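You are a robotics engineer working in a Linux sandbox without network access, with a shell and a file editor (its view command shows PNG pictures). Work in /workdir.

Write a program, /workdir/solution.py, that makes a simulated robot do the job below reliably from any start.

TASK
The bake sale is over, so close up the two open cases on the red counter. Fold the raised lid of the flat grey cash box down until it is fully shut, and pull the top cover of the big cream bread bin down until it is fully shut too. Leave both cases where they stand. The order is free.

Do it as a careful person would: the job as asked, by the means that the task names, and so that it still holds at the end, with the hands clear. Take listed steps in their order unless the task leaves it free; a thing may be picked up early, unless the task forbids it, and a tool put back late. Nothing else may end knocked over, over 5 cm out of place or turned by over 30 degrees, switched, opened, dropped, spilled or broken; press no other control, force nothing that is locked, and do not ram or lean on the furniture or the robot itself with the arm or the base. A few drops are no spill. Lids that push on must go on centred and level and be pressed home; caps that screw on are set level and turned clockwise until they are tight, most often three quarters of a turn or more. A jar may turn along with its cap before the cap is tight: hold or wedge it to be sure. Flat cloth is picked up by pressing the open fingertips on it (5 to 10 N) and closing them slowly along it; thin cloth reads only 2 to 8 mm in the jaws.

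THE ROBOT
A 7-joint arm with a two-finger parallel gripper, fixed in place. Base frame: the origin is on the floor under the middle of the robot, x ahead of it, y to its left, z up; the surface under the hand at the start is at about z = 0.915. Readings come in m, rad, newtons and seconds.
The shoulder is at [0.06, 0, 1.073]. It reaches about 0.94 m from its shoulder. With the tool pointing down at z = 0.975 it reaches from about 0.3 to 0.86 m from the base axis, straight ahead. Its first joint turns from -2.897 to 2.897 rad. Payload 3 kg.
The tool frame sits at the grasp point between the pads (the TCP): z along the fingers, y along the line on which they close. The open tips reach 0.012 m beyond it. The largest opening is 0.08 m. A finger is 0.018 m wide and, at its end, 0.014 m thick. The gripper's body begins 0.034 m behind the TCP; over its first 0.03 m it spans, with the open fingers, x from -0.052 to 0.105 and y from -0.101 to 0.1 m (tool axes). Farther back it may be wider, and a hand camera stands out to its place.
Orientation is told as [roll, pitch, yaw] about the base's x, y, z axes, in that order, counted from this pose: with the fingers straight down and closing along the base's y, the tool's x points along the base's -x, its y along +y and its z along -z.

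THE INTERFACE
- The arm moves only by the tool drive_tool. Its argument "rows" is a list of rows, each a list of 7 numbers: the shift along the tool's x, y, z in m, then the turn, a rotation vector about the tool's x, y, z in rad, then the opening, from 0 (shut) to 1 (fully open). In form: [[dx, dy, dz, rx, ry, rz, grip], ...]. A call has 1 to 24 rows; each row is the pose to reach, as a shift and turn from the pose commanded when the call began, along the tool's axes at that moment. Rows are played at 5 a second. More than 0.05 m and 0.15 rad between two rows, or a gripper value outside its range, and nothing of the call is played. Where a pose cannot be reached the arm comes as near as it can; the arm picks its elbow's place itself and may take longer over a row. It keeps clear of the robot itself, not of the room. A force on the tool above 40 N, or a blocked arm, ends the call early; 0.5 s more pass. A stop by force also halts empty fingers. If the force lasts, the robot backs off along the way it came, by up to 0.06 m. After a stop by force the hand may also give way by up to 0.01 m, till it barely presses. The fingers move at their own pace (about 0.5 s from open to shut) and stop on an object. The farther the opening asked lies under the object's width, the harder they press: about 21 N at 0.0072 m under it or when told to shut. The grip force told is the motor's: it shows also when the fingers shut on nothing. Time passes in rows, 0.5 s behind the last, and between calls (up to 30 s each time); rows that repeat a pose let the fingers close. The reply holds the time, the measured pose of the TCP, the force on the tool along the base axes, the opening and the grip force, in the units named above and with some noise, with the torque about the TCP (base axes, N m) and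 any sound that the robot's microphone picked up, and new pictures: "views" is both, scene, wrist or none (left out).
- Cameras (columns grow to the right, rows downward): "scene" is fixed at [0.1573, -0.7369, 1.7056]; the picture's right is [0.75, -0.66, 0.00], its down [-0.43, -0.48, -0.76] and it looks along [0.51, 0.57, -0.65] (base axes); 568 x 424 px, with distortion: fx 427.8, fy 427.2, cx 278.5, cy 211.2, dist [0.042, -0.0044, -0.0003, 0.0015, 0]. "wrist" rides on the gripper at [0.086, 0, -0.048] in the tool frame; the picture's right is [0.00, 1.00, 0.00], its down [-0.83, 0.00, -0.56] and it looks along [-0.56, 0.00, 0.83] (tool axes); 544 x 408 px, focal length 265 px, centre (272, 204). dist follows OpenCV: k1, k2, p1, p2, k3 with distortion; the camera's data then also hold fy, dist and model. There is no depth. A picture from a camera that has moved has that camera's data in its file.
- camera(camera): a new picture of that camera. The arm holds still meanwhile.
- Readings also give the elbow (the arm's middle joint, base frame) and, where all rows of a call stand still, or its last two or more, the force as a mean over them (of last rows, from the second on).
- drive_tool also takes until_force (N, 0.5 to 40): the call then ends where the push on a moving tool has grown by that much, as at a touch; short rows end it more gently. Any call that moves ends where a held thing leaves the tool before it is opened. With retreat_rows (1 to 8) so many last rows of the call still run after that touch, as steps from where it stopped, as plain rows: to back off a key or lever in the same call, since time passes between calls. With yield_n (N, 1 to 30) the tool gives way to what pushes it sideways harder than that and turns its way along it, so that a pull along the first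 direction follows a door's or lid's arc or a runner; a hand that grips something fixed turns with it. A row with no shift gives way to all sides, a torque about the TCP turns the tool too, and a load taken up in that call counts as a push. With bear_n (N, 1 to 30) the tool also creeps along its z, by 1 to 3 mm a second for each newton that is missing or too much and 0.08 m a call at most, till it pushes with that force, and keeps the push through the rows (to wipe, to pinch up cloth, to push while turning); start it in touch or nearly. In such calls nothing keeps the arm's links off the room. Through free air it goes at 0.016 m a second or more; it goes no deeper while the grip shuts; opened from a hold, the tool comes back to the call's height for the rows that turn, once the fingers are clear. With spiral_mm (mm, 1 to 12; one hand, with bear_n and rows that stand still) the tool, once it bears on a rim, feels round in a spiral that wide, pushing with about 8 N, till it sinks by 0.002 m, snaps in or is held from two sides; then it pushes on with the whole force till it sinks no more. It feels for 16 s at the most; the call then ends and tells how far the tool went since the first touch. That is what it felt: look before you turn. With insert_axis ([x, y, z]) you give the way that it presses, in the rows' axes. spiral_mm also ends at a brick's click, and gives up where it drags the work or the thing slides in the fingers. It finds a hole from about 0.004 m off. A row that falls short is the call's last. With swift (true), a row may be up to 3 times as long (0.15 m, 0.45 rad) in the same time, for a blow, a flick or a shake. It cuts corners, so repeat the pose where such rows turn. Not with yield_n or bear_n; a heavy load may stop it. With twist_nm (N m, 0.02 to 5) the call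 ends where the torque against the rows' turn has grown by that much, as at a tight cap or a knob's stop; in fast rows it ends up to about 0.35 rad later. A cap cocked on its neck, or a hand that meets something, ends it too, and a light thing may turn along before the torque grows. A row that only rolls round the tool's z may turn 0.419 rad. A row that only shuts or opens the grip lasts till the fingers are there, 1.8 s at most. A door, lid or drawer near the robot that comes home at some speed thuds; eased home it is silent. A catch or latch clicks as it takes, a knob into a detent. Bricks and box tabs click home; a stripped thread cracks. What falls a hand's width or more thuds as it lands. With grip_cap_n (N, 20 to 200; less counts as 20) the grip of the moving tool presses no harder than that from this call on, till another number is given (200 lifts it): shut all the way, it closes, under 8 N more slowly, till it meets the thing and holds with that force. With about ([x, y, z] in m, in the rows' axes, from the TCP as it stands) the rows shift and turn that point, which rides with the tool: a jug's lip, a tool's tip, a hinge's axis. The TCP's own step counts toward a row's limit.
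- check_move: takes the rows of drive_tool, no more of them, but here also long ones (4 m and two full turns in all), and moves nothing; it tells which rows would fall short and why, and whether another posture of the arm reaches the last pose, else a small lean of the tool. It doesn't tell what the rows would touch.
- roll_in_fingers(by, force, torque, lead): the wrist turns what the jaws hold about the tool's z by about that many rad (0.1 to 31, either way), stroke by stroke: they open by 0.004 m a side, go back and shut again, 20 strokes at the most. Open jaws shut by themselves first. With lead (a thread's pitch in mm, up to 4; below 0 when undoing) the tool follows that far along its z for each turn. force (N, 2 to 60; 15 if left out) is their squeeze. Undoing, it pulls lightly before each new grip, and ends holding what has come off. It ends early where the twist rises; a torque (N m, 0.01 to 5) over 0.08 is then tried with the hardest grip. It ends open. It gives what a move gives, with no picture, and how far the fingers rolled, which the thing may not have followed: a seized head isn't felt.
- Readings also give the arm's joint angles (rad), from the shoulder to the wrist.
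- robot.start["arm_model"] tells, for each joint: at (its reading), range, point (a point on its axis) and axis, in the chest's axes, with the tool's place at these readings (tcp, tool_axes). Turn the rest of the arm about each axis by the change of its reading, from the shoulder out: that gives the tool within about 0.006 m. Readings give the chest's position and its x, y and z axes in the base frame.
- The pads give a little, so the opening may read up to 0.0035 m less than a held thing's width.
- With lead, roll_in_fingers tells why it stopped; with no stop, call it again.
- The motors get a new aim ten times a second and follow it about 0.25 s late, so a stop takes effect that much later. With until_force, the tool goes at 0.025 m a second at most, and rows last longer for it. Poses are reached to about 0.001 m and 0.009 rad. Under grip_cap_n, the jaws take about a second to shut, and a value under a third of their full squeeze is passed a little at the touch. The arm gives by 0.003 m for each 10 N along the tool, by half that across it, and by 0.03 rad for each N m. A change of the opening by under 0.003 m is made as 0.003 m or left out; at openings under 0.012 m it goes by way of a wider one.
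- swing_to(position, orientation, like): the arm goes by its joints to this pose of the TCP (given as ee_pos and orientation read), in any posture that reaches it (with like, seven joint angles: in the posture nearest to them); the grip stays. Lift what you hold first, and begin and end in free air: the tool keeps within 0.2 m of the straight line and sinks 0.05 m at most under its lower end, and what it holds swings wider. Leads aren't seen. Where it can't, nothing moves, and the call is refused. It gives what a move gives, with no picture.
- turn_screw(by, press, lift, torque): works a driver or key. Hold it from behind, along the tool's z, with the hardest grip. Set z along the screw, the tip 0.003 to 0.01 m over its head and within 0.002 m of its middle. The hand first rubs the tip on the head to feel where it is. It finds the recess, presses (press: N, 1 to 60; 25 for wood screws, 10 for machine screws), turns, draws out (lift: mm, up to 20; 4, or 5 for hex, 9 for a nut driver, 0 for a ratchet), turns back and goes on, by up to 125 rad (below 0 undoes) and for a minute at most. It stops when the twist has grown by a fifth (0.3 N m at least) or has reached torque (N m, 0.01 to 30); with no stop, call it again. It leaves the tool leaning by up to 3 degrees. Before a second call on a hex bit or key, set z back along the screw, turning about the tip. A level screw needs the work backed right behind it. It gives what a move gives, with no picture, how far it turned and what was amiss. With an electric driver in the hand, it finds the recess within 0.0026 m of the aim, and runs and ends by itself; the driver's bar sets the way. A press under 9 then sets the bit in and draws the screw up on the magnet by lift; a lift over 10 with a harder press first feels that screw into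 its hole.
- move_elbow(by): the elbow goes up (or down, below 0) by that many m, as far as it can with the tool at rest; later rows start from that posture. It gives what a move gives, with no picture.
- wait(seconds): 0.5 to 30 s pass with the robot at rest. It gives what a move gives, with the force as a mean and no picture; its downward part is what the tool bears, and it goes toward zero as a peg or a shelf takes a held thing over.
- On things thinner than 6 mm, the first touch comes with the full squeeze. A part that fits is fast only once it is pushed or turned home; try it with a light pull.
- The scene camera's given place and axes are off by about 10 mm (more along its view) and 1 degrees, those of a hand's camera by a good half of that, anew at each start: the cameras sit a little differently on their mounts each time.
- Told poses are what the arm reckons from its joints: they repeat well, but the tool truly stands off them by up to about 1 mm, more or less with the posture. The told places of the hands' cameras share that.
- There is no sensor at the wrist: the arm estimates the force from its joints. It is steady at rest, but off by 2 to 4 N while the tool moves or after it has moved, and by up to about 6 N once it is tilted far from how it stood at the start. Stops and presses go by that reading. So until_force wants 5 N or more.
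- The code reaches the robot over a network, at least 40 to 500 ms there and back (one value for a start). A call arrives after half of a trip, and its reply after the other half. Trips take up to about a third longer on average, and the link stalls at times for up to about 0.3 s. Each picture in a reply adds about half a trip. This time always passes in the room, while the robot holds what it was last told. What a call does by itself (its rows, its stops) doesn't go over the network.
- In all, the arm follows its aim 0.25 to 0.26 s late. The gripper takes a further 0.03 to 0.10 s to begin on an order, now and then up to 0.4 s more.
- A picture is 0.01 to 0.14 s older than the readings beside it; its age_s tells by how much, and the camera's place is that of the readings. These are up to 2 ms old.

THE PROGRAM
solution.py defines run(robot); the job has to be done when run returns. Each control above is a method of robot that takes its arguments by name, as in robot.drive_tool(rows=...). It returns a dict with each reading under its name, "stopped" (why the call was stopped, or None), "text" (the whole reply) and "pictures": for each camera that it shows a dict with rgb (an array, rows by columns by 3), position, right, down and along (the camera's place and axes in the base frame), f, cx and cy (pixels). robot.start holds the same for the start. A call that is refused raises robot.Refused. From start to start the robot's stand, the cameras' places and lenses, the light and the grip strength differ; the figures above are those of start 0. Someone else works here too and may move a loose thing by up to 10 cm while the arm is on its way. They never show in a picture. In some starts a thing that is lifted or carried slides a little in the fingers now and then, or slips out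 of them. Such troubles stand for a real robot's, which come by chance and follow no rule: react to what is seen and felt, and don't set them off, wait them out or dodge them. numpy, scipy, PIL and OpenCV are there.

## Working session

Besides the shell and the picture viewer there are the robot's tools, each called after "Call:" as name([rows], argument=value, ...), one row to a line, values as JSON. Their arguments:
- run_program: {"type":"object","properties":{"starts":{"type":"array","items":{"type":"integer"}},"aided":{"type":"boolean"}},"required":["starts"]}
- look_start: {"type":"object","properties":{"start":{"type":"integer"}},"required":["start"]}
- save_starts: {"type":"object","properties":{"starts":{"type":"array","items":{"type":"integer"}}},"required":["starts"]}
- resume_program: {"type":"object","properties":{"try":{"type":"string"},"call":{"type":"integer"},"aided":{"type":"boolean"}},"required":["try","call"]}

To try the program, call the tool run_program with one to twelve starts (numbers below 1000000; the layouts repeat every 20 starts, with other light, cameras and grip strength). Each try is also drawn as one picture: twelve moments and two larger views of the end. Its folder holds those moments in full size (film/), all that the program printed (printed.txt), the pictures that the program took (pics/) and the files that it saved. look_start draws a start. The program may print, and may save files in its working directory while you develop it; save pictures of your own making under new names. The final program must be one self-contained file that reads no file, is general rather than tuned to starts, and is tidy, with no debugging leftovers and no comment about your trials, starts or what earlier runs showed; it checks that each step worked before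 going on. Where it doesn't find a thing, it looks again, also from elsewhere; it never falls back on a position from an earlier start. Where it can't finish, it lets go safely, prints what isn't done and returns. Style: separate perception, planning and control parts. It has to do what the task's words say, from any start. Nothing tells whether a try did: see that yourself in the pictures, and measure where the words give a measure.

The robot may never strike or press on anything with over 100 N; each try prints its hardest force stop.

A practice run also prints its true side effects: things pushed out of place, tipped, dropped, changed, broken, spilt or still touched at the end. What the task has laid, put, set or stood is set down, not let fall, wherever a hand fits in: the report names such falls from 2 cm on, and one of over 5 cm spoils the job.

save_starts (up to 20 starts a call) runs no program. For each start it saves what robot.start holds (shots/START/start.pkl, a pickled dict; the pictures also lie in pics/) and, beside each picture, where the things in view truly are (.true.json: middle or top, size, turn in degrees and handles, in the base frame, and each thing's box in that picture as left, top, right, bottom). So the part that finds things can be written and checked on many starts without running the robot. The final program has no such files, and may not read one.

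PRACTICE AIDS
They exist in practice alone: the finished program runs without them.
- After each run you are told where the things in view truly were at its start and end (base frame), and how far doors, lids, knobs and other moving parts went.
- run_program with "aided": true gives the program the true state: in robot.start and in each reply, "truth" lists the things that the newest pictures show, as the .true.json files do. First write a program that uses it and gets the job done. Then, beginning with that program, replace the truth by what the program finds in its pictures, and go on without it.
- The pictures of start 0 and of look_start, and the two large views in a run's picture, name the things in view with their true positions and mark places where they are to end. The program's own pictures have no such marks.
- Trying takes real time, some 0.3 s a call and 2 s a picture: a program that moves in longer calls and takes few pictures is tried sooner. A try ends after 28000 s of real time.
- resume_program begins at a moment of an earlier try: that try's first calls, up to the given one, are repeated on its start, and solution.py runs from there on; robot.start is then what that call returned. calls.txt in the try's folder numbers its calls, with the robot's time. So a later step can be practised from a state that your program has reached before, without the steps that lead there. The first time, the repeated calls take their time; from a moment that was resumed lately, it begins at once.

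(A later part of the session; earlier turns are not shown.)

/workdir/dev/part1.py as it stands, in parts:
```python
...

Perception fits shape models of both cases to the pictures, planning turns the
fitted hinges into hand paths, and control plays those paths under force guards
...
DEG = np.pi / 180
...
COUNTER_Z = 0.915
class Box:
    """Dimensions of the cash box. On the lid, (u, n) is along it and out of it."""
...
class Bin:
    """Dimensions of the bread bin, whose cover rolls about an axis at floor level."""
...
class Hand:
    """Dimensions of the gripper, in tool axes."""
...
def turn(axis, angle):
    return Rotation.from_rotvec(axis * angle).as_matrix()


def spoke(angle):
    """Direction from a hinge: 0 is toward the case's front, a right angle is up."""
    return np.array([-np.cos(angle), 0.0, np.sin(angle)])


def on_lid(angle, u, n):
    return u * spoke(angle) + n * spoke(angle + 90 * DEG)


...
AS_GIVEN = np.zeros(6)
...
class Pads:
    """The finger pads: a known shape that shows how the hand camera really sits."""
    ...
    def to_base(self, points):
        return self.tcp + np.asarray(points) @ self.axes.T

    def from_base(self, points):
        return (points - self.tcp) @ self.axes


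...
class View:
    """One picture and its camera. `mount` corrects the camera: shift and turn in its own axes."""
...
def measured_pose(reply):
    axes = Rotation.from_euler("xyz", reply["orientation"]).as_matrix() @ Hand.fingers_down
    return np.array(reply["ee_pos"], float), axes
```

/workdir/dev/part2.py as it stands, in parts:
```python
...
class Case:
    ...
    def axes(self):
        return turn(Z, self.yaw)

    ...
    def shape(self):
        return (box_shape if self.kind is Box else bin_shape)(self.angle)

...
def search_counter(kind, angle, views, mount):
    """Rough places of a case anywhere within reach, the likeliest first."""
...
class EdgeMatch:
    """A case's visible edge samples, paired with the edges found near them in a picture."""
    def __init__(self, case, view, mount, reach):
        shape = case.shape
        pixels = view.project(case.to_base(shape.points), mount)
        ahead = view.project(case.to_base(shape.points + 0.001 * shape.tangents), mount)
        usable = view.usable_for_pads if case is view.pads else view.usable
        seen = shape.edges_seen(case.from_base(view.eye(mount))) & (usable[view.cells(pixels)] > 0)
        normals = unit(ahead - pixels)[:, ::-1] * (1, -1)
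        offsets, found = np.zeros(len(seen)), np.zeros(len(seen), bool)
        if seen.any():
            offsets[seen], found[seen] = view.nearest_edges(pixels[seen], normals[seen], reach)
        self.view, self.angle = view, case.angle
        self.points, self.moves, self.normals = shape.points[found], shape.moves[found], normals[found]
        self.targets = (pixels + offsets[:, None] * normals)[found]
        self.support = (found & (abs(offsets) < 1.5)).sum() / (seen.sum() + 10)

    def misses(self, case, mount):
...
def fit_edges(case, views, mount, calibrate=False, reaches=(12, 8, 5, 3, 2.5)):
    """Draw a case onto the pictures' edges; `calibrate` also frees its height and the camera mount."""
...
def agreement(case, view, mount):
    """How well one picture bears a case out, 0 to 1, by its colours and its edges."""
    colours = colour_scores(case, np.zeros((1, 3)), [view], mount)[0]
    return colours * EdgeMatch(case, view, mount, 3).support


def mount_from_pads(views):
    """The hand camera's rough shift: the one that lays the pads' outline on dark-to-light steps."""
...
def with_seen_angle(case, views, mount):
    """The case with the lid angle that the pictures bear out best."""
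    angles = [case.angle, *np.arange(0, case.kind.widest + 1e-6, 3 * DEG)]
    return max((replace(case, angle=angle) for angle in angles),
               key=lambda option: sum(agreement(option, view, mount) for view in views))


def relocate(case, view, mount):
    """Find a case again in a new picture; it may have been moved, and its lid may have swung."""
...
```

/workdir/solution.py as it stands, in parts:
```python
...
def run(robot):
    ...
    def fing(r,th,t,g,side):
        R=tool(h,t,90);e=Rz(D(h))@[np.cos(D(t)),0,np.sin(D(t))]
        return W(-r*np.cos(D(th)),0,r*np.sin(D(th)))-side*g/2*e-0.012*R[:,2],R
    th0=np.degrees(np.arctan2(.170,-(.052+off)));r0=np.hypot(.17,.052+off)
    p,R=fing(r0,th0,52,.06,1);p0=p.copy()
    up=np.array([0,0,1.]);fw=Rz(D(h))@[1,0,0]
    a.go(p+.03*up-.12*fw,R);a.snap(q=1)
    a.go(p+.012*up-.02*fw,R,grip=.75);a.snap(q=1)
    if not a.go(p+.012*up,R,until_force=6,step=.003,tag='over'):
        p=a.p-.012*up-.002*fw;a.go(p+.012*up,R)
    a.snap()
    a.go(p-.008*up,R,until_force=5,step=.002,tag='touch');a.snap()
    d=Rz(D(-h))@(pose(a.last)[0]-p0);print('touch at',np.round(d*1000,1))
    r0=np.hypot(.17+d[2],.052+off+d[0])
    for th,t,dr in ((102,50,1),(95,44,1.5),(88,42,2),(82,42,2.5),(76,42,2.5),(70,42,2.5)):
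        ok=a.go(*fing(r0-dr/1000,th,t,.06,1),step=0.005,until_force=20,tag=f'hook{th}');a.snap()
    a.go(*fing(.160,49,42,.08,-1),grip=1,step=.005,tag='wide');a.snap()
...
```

```bash
cd /workdir/dev; python3 - <<'E'
s=open('part2.py').read()
a='''        self.support = (found & (abs(offsets) < 1.5)).sum() / (seen.sum() + 10)
'''
assert a in s
s=s.replace(a,'''        met, lengthwise = found & (abs(offsets) < 2), abs(shape.tangents[:, 1]) > 0.7
        self.support = min((met & group).sum() / ((seen & group).sum() + 4) for group in (lengthwise, ~lengthwise))
''')
s+='''

def rough_places(kind, angle, views, mount):
    """Candidates from a wide search, ranked by how well the first view bears them out."""
    places = [fit_edges(place, views[:1], mount)[0] for place in search_counter(kind, angle, views, mount)[:3]]
    return sorted(places, key=lambda place: -agreement(place, views[0], mount))
'''
open('part2.py','w').write(s)
E
cat > part3.py <<'E'


# -------------------------------------------------------------------- planning

TRAVEL_Z = COUNTER_Z + 0.30
STRADDLE = 0.06
HOOK_TILT, CARRY_TILT, RELEASE_TILT = 52 * DEG, 42 * DEG, 37 * DEG
HOOK_RADIUS = 0.1725
PRESS_U = 0.145


@dataclass(frozen=True, eq=False)
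class Pose:
    position: np.ndarray
    axes: np.ndarray
    opening: float = Hand.full_opening

    def shifted(self, shift):
        return replace(self, position=self.position + shift)

    def backed(self, distance):
        return self.shifted(-distance * self.axes[:, 2])

    def opened(self, opening):
        return replace(self, opening=opening)


def hand_axes(yaw, tilt, spin, lean=0.0):
    """Fingers tilted from straight down toward `yaw`; at a right-angle spin the jaws close across a hinge."""
    return turn(Z, yaw) @ turn(Y, -tilt) @ turn(X, lean) @ turn(Z, spin) @ Hand.fingers_down


def pose_at(case, point, tilt, spin=90 * DEG, lean=0.0):
    return Pose(case.to_base(point), hand_axes(case.yaw, tilt, spin, lean))


def overview_pose(heading):
    return Pose(turn(Z, heading) @ (0.42, 0, TRAVEL_Z), hand_axes(heading, 22 * DEG, 0.0))


def fingertip_pose(box, point, tilt, opening, finger):
    """The pose that puts the tip of the far (+1) or near (-1) finger on a point of the box's frame."""
    jaw_line = spoke(180 * DEG - tilt)
    return pose_at(box, point - finger * opening / 2 * jaw_line, tilt).backed(Hand.tip).opened(opening)


def hook_point(box, overhang):
    """Level with the top of the lid's tab and just behind it."""
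    return on_lid(box.angle, Box.tab_tip, Box.tab_back) + overhang * X


def hook_pose(box, point):
    return fingertip_pose(box, point, HOOK_TILT, STRADDLE, +1)


def tipping_path(box, touch):
    """From the far fingertip's touch on the tab, over the lid's balance, till it rests on the near finger."""
    start = np.arctan2(touch[2], -touch[0])
    radius = np.clip(np.hypot(touch[0], touch[2]) - 0.003, HOOK_RADIUS - 0.003, HOOK_RADIUS + 0.003)
    end = min(70 * DEG, start - 8 * DEG)
    return [fingertip_pose(box, radius * spoke(angle), max(CARRY_TILT, HOOK_TILT - 0.45 * (start - angle)),
                           STRADDLE, +1) for angle in np.linspace(start, end, 20)]


def cradle_pose(box, angle, depth, tilt, opening=Hand.full_opening):
    """The near finger under the tab of the lid at `angle`, reaching `depth` past it."""
    tab = on_lid(angle, Box.tab_tip, 0.003)
    return fingertip_pose(box, tab, tilt, opening, -1).backed(-depth)


def lowering_path(box):
    """Let the lid down on the near finger, which slides out from under the tab at the very end."""
    path = []
    for i, share in enumerate(np.linspace(0, 1, 16)):
        path.append(cradle_pose(box, box.angle + share * (6 * DEG - box.angle), 0.016 - 0.004 * share,
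                                CARRY_TILT + share * (RELEASE_TILT - CARRY_TILT),
                                min(STRADDLE + 0.004 * i, Hand.full_opening)))
    for angle, depth in ((4.8, 0.011), (3.7, 0.009), (2.7, 0.007), (1.8, 0.005), (1, 0.002), (0.4, -0.002), (0, -0.008)):
        path.append(cradle_pose(box, angle * DEG, depth, RELEASE_TILT))
    return path


def pressing_path(box):
    """Shut fingertips come onto the lid near its front edge and follow it a little past shut."""
    angles = np.arange(max(box.angle, 0) + 8 * DEG, -8 * DEG, -1.0 * DEG)
    return [fingertip_pose(box, on_lid(angle, PRESS_U, Box.lid_top), 8 * DEG, 0.0, 0) for angle in angles]


def bar_pose(bread_bin, angle, opening):
    """The jaws on the cover's bar; the tilt keeps the hand off the counter, the lean saves reach."""
    towards = bread_bin.hinge @ bread_bin.axes
    lean = np.clip(0.4 * np.arctan2(towards[1], towards[0]), -18 * DEG, 10 * DEG)
    tilt = np.interp(angle, (40 * DEG, 65 * DEG), (38 * DEG, 27 * DEG))
    return pose_at(bread_bin, Bin.bar_reach * spoke(angle + Bin.bar_lead), tilt, lean=lean).opened(opening)


def cover_path(bread_bin, start, end, step):
    return [bar_pose(bread_bin, angle, 0.0) for angle in np.linspace(start, end, int(abs(start - end) / step) + 2)]


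def viewpoints(case):
    """Where to look at a case from; for an open one the last places lead up to the first touch."""
    if case.kind is Bin:
        lean = pose_at(case, (-0.25, 0.02, 0.28), 15 * DEG, 0.0)
        grasp = bar_pose(case, case.angle, Hand.full_opening)
        return [lean, grasp.backed(0.11), grasp.backed(0.05)]
    poses = [pose_at(case, (-0.22, 0, 0.23), 20 * DEG, 0.0), pose_at(case, (-0.08, -0.06, 0.24), 35 * DEG, 120 * DEG)]
    if case.angle > LID_LOW:
        poses += [hook_pose(case, hook_point(case, -back) + rise * Z).opened(opening)
                  for back, rise, opening in ((0.10, 0.04, Hand.full_opening), (0.02, 0.018, STRADDLE))]
    return poses


# --------------------------------------------------------------------- control

LID_LOW = 50 * DEG
LOOKS_SHUT = 3.5 * DEG
ATTEMPTS = 5


class Setback(Exception):
    """A step did not work out; the case is looked for afresh and tried again."""


class Arm:
    """Plays paths of base-frame poses and keeps the latest readings."""

    def __init__(self, robot):
        self.robot, self.readings, self.heard = robot, robot.start, ""
        self.aim = Pose(*measured_pose(robot.start), min(robot.start["width"], Hand.full_opening))

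    @property
    def pose(self):
        return Pose(*measured_pose(self.readings), self.aim.opening)

    def follow(self, path, step=0.04, guard=None):
        """Go through the poses; False if a force, or the loss of a held thing, ended that early."""
        poses, self.heard = list(self.subdivided(path, step)), ""
        options = {"until_force": guard} if guard else {}
        for first in range(0, len(poses), 24):
            batch = poses[first:first + 24]
            self.readings = self.robot.drive_tool(rows=[self.row(pose) for pose in batch], **options)
            self.heard += str(self.readings.get("heard", ""))
            self.aim = batch[-1]
            fell_short = "out of reach" in self.readings["text"]
            if self.readings["stopped"] or fell_short:
                self.aim = self.pose
                if fell_short:
                    raise Setback("a pose was out of reach")
                return False
        return True

    def move(self, *path, step=0.04, guard=None):
        if not self.follow(path, step, guard):
            raise Setback(f"a move ended early ({self.readings['stopped']})")

    def subdivided(self, path, step):
        for a, b in zip([self.aim, *path], path):
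            rotation = Rotation.from_matrix(a.axes.T @ b.axes).as_rotvec()
            shift = b.position - a.position
            count = int(max(np.linalg.norm(shift) / step, np.linalg.norm(rotation) / 0.13)) + 1
            for share in np.arange(1, count + 1) / count:
                yield Pose(a.position + share * shift, a.axes @ turn(rotation, share), b.opening)

    def row(self, pose):
        shift = (pose.position - self.aim.position) @ self.aim.axes
        rotation = Rotation.from_matrix(self.aim.axes.T @ pose.axes).as_rotvec()
        return [float(value) for value in (*shift, *rotation, pose.opening / Hand.full_opening)]

    def look(self):
        self.aim = self.pose
        return View(self.robot.camera(camera="wrist")["pictures"]["wrist"], Pads(self.readings))

    def look_at_scene(self):
        return View(self.robot.camera(camera="scene")["pictures"]["scene"])

    def travel(self, goal):
        """Cross above the things on the counter and below the wall cupboards."""
        self.move(self.aim.shifted((TRAVEL_Z - self.aim.position[2]) * Z), goal)

    def let_go(self):
        """Loosen the jaws and draw them back the way they point."""
        if self.aim.position[2] < TRAVEL_Z - 0.03:
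            loose = self.aim.opened(max(self.aim.opening, 0.024))
            self.follow([loose] * 4)
            self.follow([self.aim.backed(0.04)], step=0.008)


def find(arm, kind, angle, headings):
    """Look over the counter along one heading after another till the case shows."""
    for heading in headings:
        arm.travel(overview_pose(heading))
        view = arm.look()
        mount = mount_from_pads([view])
        for guess in dict.fromkeys((angle, kind.raised, 0.0)):
            for place in rough_places(kind, guess, [view], mount)[:1]:
                case = relocate(place, view, mount)
                if agreement(case, view, mount) > 0.35:
                    return case
    raise Setback("it was not found")


def headings_to(arm, kind, last_seen):
    """Directions worth a look: where it just was, where the scene camera sees it, then to the sides."""
    if last_seen:
        yield np.arctan2(last_seen.hinge[1], last_seen.hinge[0])
    scene = arm.look_at_scene()
    for place in rough_places(kind, kind.raised, [scene], AS_GIVEN)[:2]:
        yield np.arctan2(place.hinge[1], place.hinge[0])
    along = scene.axes[:, 2]
    middle = scene.position + along * (COUNTER_Z - scene.position[2]) / along[2]
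    for aside in (0, -30, 30):
        yield np.arctan2(middle[1], middle[0]) + aside * DEG


def survey(arm, case):
    """Measure a case from several places, making sure that it stays put meanwhile."""
    arm.travel(viewpoints(case)[0])
    views = [arm.look()]
    mount = mount_from_pads(views)
    case = relocate(case, views[0], mount)
    while True:
        before = case
        case, mount = fit_edges(case, views, mount, calibrate=True)
        support = min(EdgeMatch(case, view, mount, 3).support for view in views)
        if support < 0.3 or np.linalg.norm(case.hinge - before.hinge) > 0.015:
            raise Setback("the pictures of it do not agree")
        if len(views) >= len(viewpoints(case)):
            return case, mount
        arm.move(viewpoints(case)[len(views)], step=0.03)
        views.append(arm.look())


def tip_lid(arm, box, mount, overhang):
    """Hook the raised lid by its tab and tip it onto the near finger."""
    above = hook_point(box, overhang) + 0.010 * Z
    if not arm.follow([hook_pose(box, above)], step=0.003, guard=6):
        shortfall = (hook_pose(box, above).position - arm.pose.position) @ box.axes[:, 0]
        if shortfall > 0.012:
            raise Setback("something is in the way of the lid's tab")
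        above -= (shortfall + 0.0015) * X
        arm.move(hook_pose(box, above))
    if arm.follow([hook_pose(box, above - 0.019 * Z)], step=0.002, guard=6):
        pass
    touch = above + (arm.pose.position - hook_pose(box, above).position) @ box.axes
    arm.move(*tipping_path(box, touch), step=0.007, guard=25)
    box = with_seen_angle(box, [arm.look()], mount)
    if box.angle > 65 * DEG:
        raise Setback("the lid slipped off the finger")
    return replace(box, angle=49 * DEG)


def press_lid(arm, box, force):
    """Press the lid home, and make sure that it bears at the height of a shut lid."""
    path = pressing_path(box)
    arm.move(path[0].shifted(0.04 * Z), path[0], step=0.025)
    met = not arm.follow(path, guard=force)
    height = box.from_base(arm.pose.position)[2] - Hand.tip - Box.lid_top
    arm.move(arm.aim.shifted(0.05 * Z), step=0.02)
    if not met or abs(height) > 0.005:
        raise Setback("the lid did not come home")


def shut_box(arm, box, mount, attempt):
    latched = False
    if box.angle > LID_LOW:
        box = tip_lid(arm, box, mount, overhang=0.0045 + 0.002 * min(attempt, 2))
        arm.move(*lowering_path(box), step=0.01, guard=10)
        latched = "click" in arm.heard
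        arm.move(arm.aim.shifted(0.05 * Z), step=0.02)
        box = replace(box, angle=0.0)
    press_lid(arm, box, 12 if latched else 28)


def shut_bin(arm, bread_bin, mount, attempt):
    """Take the cover by its bar and ease it down till it bears."""
    grasp = bar_pose(bread_bin, bread_bin.angle, 0.036)
    arm.move(grasp.backed(0.035), grasp.backed(0.035))
    arm.move(grasp, guard=10)
    arm.move(grasp.opened(0.0))
    if not 0.003 < arm.readings["width"] < 0.016:
        raise Setback("the jaws missed the bar")
    nearly = min(5 * DEG, bread_bin.angle)
    arm.move(*cover_path(bread_bin, bread_bin.angle, nearly, 2.8 * DEG), guard=20)
    met = not arm.follow(cover_path(bread_bin, nearly, -4.5 * DEG, 0.45 * DEG), guard=12 if attempt == 0 else 26)
    bar = bread_bin.from_base(arm.pose.position)
    held = arm.readings["width"] > 0.003
    if not (met and held and abs(np.arctan2(bar[2], -bar[0]) - Bin.bar_lead) < 1.5 * DEG):
        raise Setback("the cover did not come home")
    arm.let_go()


def confirm_shut(arm, case, mount):
    """Look from a clear distance whether the lid has stayed down."""
    case = replace(case, angle=0.0)
    arm.travel(viewpoints(case)[0])
    view = arm.look()
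    case = relocate(case, view, mount)
    if case.angle > LOOKS_SHUT or agreement(case, view, mount) < 0.3:
        raise Setback("it does not look shut")


def close_case(arm, kind, shut):
    case = None
    for attempt in range(ATTEMPTS):
        try:
            case = find(arm, kind, kind.raised, headings_to(arm, kind, case))
            case, mount = survey(arm, case)
            shut(arm, case, mount, attempt)
            confirm_shut(arm, case, mount)
            return True
        except (Setback, arm.robot.Refused) as setback:
            print(f"{kind.name}: {setback}")
            arm.let_go()
    return False


def run(robot):
    arm = Arm(robot)
    for kind, shut in ((Box, shut_box), (Bin, shut_bin)):
        print(f"The {kind.name} is shut." if close_case(arm, kind, shut) else f"NOT DONE: the {kind.name} is not shut.")
E
cat > debug.py <<'E'


import pickle as _pk, sys as _sys
_run = run
class _Proxy:
    def __init__(s, r): s.r=r; s.start=r.start; s.Refused=r.Refused; s.log=[r.start]; s.last=r.start; s.t=open('trace.txt','w')
    def who(s):
        f=_sys._getframe(2)
        while f.f_code.co_name in('follow','move','look','travel','look_at_scene'):f=f.f_back
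        return f.f_code.co_name
    def drive_tool(s, **k):
        r=s.last=s.r.drive_tool(**k)
        print(s.who(),r['time_s'],r['ee_pos'],'F',r['force'],'w',r['width'],np.round(r['joint angles'],1).tolist(),(r['stopped'] or '')[:40],r.get('heard',''),[r[k] for k in r if 'reach' in k] or '',file=s.t,flush=True)
        return r
    def camera(s, **k):
        r=s.r.camera(**k); s.log.append({**{k:s.last[k] for k in('ee_pos','orientation','width')},**r,'who':s.who()})
        print('  look',len(s.log)-1,[(t['now'],*t['pivot'][:2]) for t in r.get('truth',[]) if t['name'] in('donation cash box lid','bread bin lid')],file=s.t,flush=True)
        return r
_survey=survey
def survey(arm,case):
    c,m=_survey(arm,case);print('  survey',c.hinge.round(4),round(c.yaw/DEG,1),round(c.angle/DEG,1),(m*1000).round(1),file=arm.robot.t);return c,m
def run(robot):
    p=_Proxy(robot)
    try:_run(p)
    finally:_pk.dump(p.log,open('log.pkl','wb'))
E
cat > mk.sh <<'E'
cd /workdir/dev; cat part1.py part2.py part3.py > perc.py; cat perc.py debug.py $1 > ../solution.py
E
sh mk.sh; python3 -c "import perc"
```

```text
(no output)
```

Call:
run_program(starts=[7,11,16,29], aided=true)

```text
start 7: the program ran to its end; ended at 89 s after 40 calls; force stops 0; side effects: none; picture: runs/007_start7/film.png
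truly, at the start (base frame, m): donation cash box lid middle [0.0, 0.827, 1.051], turned to 102.9 degrees (shut 0.0, open 105.0); bread bin lid middle [0.41, 0.744, 1.07], turned to 65.0 degrees (shut 0.0, open 78.0)
truly, at the end (base frame, m): donation cash box lid middle [0.0, 0.7, 0.991], turned to -0.0 degrees (shut 0.0, open 105.0); bread bin lid middle [0.41, 0.584, 1.031], turned to -0.0 degrees (shut 0.0, open 78.0); bread bin middle [0.41, 0.651, 1.007], turned 0.0 degrees; hall fork drawer middle [0.41, 0.495, 0.759], slid to 0.0 (shut 0.0, open 0.36)
truly, parts that move: donation cash box lid turns from 0 (shut) to 105 (open) degrees: 102.9 at the start, -0 to 102.9 on the way, -0 at the end; bread bin lid turns from 0 (shut) to 78 (open) degrees: 65 at the start, -0 to 65 on the way, -0 at the end; burger sauce bottle flip lid turns from 0 (shut) to 150 (open) degrees: -0 at the start, -0 to -0 on the way, -0 at the end; hall fork drawer slides from 0 (shut) to 360 (open) mm: 0 at the start, 0 to 0 on the way, 0 at the end; hall spoon drawer slides from 0 (shut) to 360 (open) mm: 0 at the start, 0 to 0 on the way, 0 at the end
The cash box is shut.
The bread bin is shut.

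start 11: the program ran to its end; ended at 158 s after 79 calls; force stops 0; side effects: none; picture: runs/007_start11/film.png
truly, at the start (base frame, m): donation cash box lid middle [0.62, 0.55, 1.051], turned to 102.9 degrees (shut 0.0, open 105.0); bread bin lid middle [0.851, 0.201, 1.07], turned to 65.0 degrees (shut 0.0, open 78.0); burger sauce bottle flip lid middle [0.375, 0.629, 1.115], turned to -0.0 degrees (shut 0.0, open 150.0); bread roll middle [0.236, 0.372, 0.949]; bread roll middle [0.301, 0.307, 0.949]; dinner plate middle [0.269, 0.339, 0.928], turned -135.0 degrees; lid middle [0.304, 0.728, 1.125], turned -45.0 degrees; burger sauce bottle middle [0.375, 0.629, 1.013], turned -45.0 degrees; water bottle middle [0.304, 0.728, 1.021], turned -45.0 degrees; donation cash box middle [0.53, 0.46, 0.941], turned -45.0 degrees
truly, at the end (base frame, m): donation cash box lid middle [0.525, 0.454, 0.991], turned to -0.0 degrees (shut 0.0, open 105.0); bread bin lid middle [0.738, 0.088, 1.031], turned to -0.0 degrees (shut 0.0, open 78.0); bread bin middle [0.785, 0.135, 1.007], turned -45.0 degrees
truly, parts that move: donation cash box lid turns from 0 (shut) to 105 (open) degrees: 102.9 at the start, -0 to 102.9 on the way, -0 at the end; bread bin lid turns from 0 (shut) to 78 (open) degrees: 65 at the start, -0 to 65 on the way, -0 at the end; burger sauce bottle flip lid turns from 0 (shut) to 150 (open) degrees: -0 at the start, -0 to -0 on the way, -0 at the end; hall fork drawer slides from 0 (shut) to 360 (open) mm: 0 at the start, 0 to 0 on the way, 0 at the end
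cash box: the lid slipped off the finger
cash box: the lid did not come home
cash box: the lid did not come home
cash box: the lid did not come home
cash box: the lid did not come home
NOT DONE: the cash box is not shut.
The bread bin is shut.

start 16: the program ran to its end; ended at 94 s after 40 calls; force stops 0; side effects: none; picture: runs/007_start16/film.png
truly, at the start (base frame, m): donation cash box lid middle [0.62, 0.55, 1.051], turned to 102.9 degrees (shut 0.0, open 105.0); bread bin lid middle [0.851, 0.201, 1.07], turned to 65.0 degrees (shut 0.0, open 78.0)
truly, at the end (base frame, m): donation cash box lid middle [0.53, 0.459, 0.991], turned to -0.0 degrees (shut 0.0, open 105.0); bread bin lid middle [0.738, 0.088, 1.031], turned to -0.0 degrees (shut 0.0, open 78.0); bread bin middle [0.785, 0.135, 1.007], turned -45.0 degrees; hall fork drawer middle [0.675, 0.025, 0.759], slid to 0.0 (shut 0.0, open 0.36)
truly, parts that move: donation cash box lid turns from 0 (shut) to 105 (open) degrees: 102.9 at the start, -0 to 102.9 on the way, -0 at the end; bread bin lid turns from 0 (shut) to 78 (open) degrees: 65 at the start, -0 to 65 on the way, -0 at the end; burger sauce bottle flip lid turns from 0 (shut) to 150 (open) degrees: -0 at the start, -0 to -0 on the way, -0 at the end; place card drawer slides from 0 (shut) to 360 (open) mm: 0 at the start, 0 to 0 on the way, 0 at the end; hall fork drawer slides from 0 (shut) to 360 (open) mm: 0 at the start, 0 to 0 on the way, 0 at the end; hall spoon drawer slides from 0 (shut) to 360 (open) mm: 0 at the start, 0 to 0 on the way, 0 at the end
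The cash box is shut.
The bread bin is shut.

start 29: the program ran to its end; ended at 93 s after 40 calls; force stops 0; side effects: none; picture: runs/007_start29/film.png
truly, at the start (base frame, m): donation cash box lid middle [0.827, -0.1, 1.051], turned to 102.9 degrees (shut 0.0, open 105.0); bread bin lid middle [0.744, -0.51, 1.07], turned to 65.0 degrees (shut 0.0, open 78.0); bread roll middle [0.43, -0.046, 0.949]; dinner plate middle [0.43, 0.0, 0.928], turned 180.0 degrees; bread roll middle [0.43, 0.046, 0.949]
truly, at the end (base frame, m): donation cash box lid middle [0.7, -0.1, 0.991], turned to -0.0 degrees (shut 0.0, open 105.0); bread bin lid middle [0.584, -0.51, 1.031], turned to -0.0 degrees (shut 0.0, open 78.0); bread bin middle [0.651, -0.51, 1.007], turned -90.0 degrees
truly, parts that move: donation cash box lid turns from 0 (shut) to 105 (open) degrees: 102.9 at the start, -0 to 102.9 on the way, -0 at the end; bread bin lid turns from 0 (shut) to 78 (open) degrees: 65 at the start, -0 to 65 on the way, -0 at the end; burger sauce bottle flip lid turns from 0 (shut) to 150 (open) degrees: -0 at the start, -0 to -0 on the way, -0 at the end; place card drawer slides from 0 (shut) to 360 (open) mm: 0 at the start, 0 to 0 on the way, 0 at the end; ticket drawer slides from 0 (shut) to 360 (open) mm: 0 at the start, 0 to 0 on the way, 0 at the end
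The cash box is shut.
The bread bin is shut.
```

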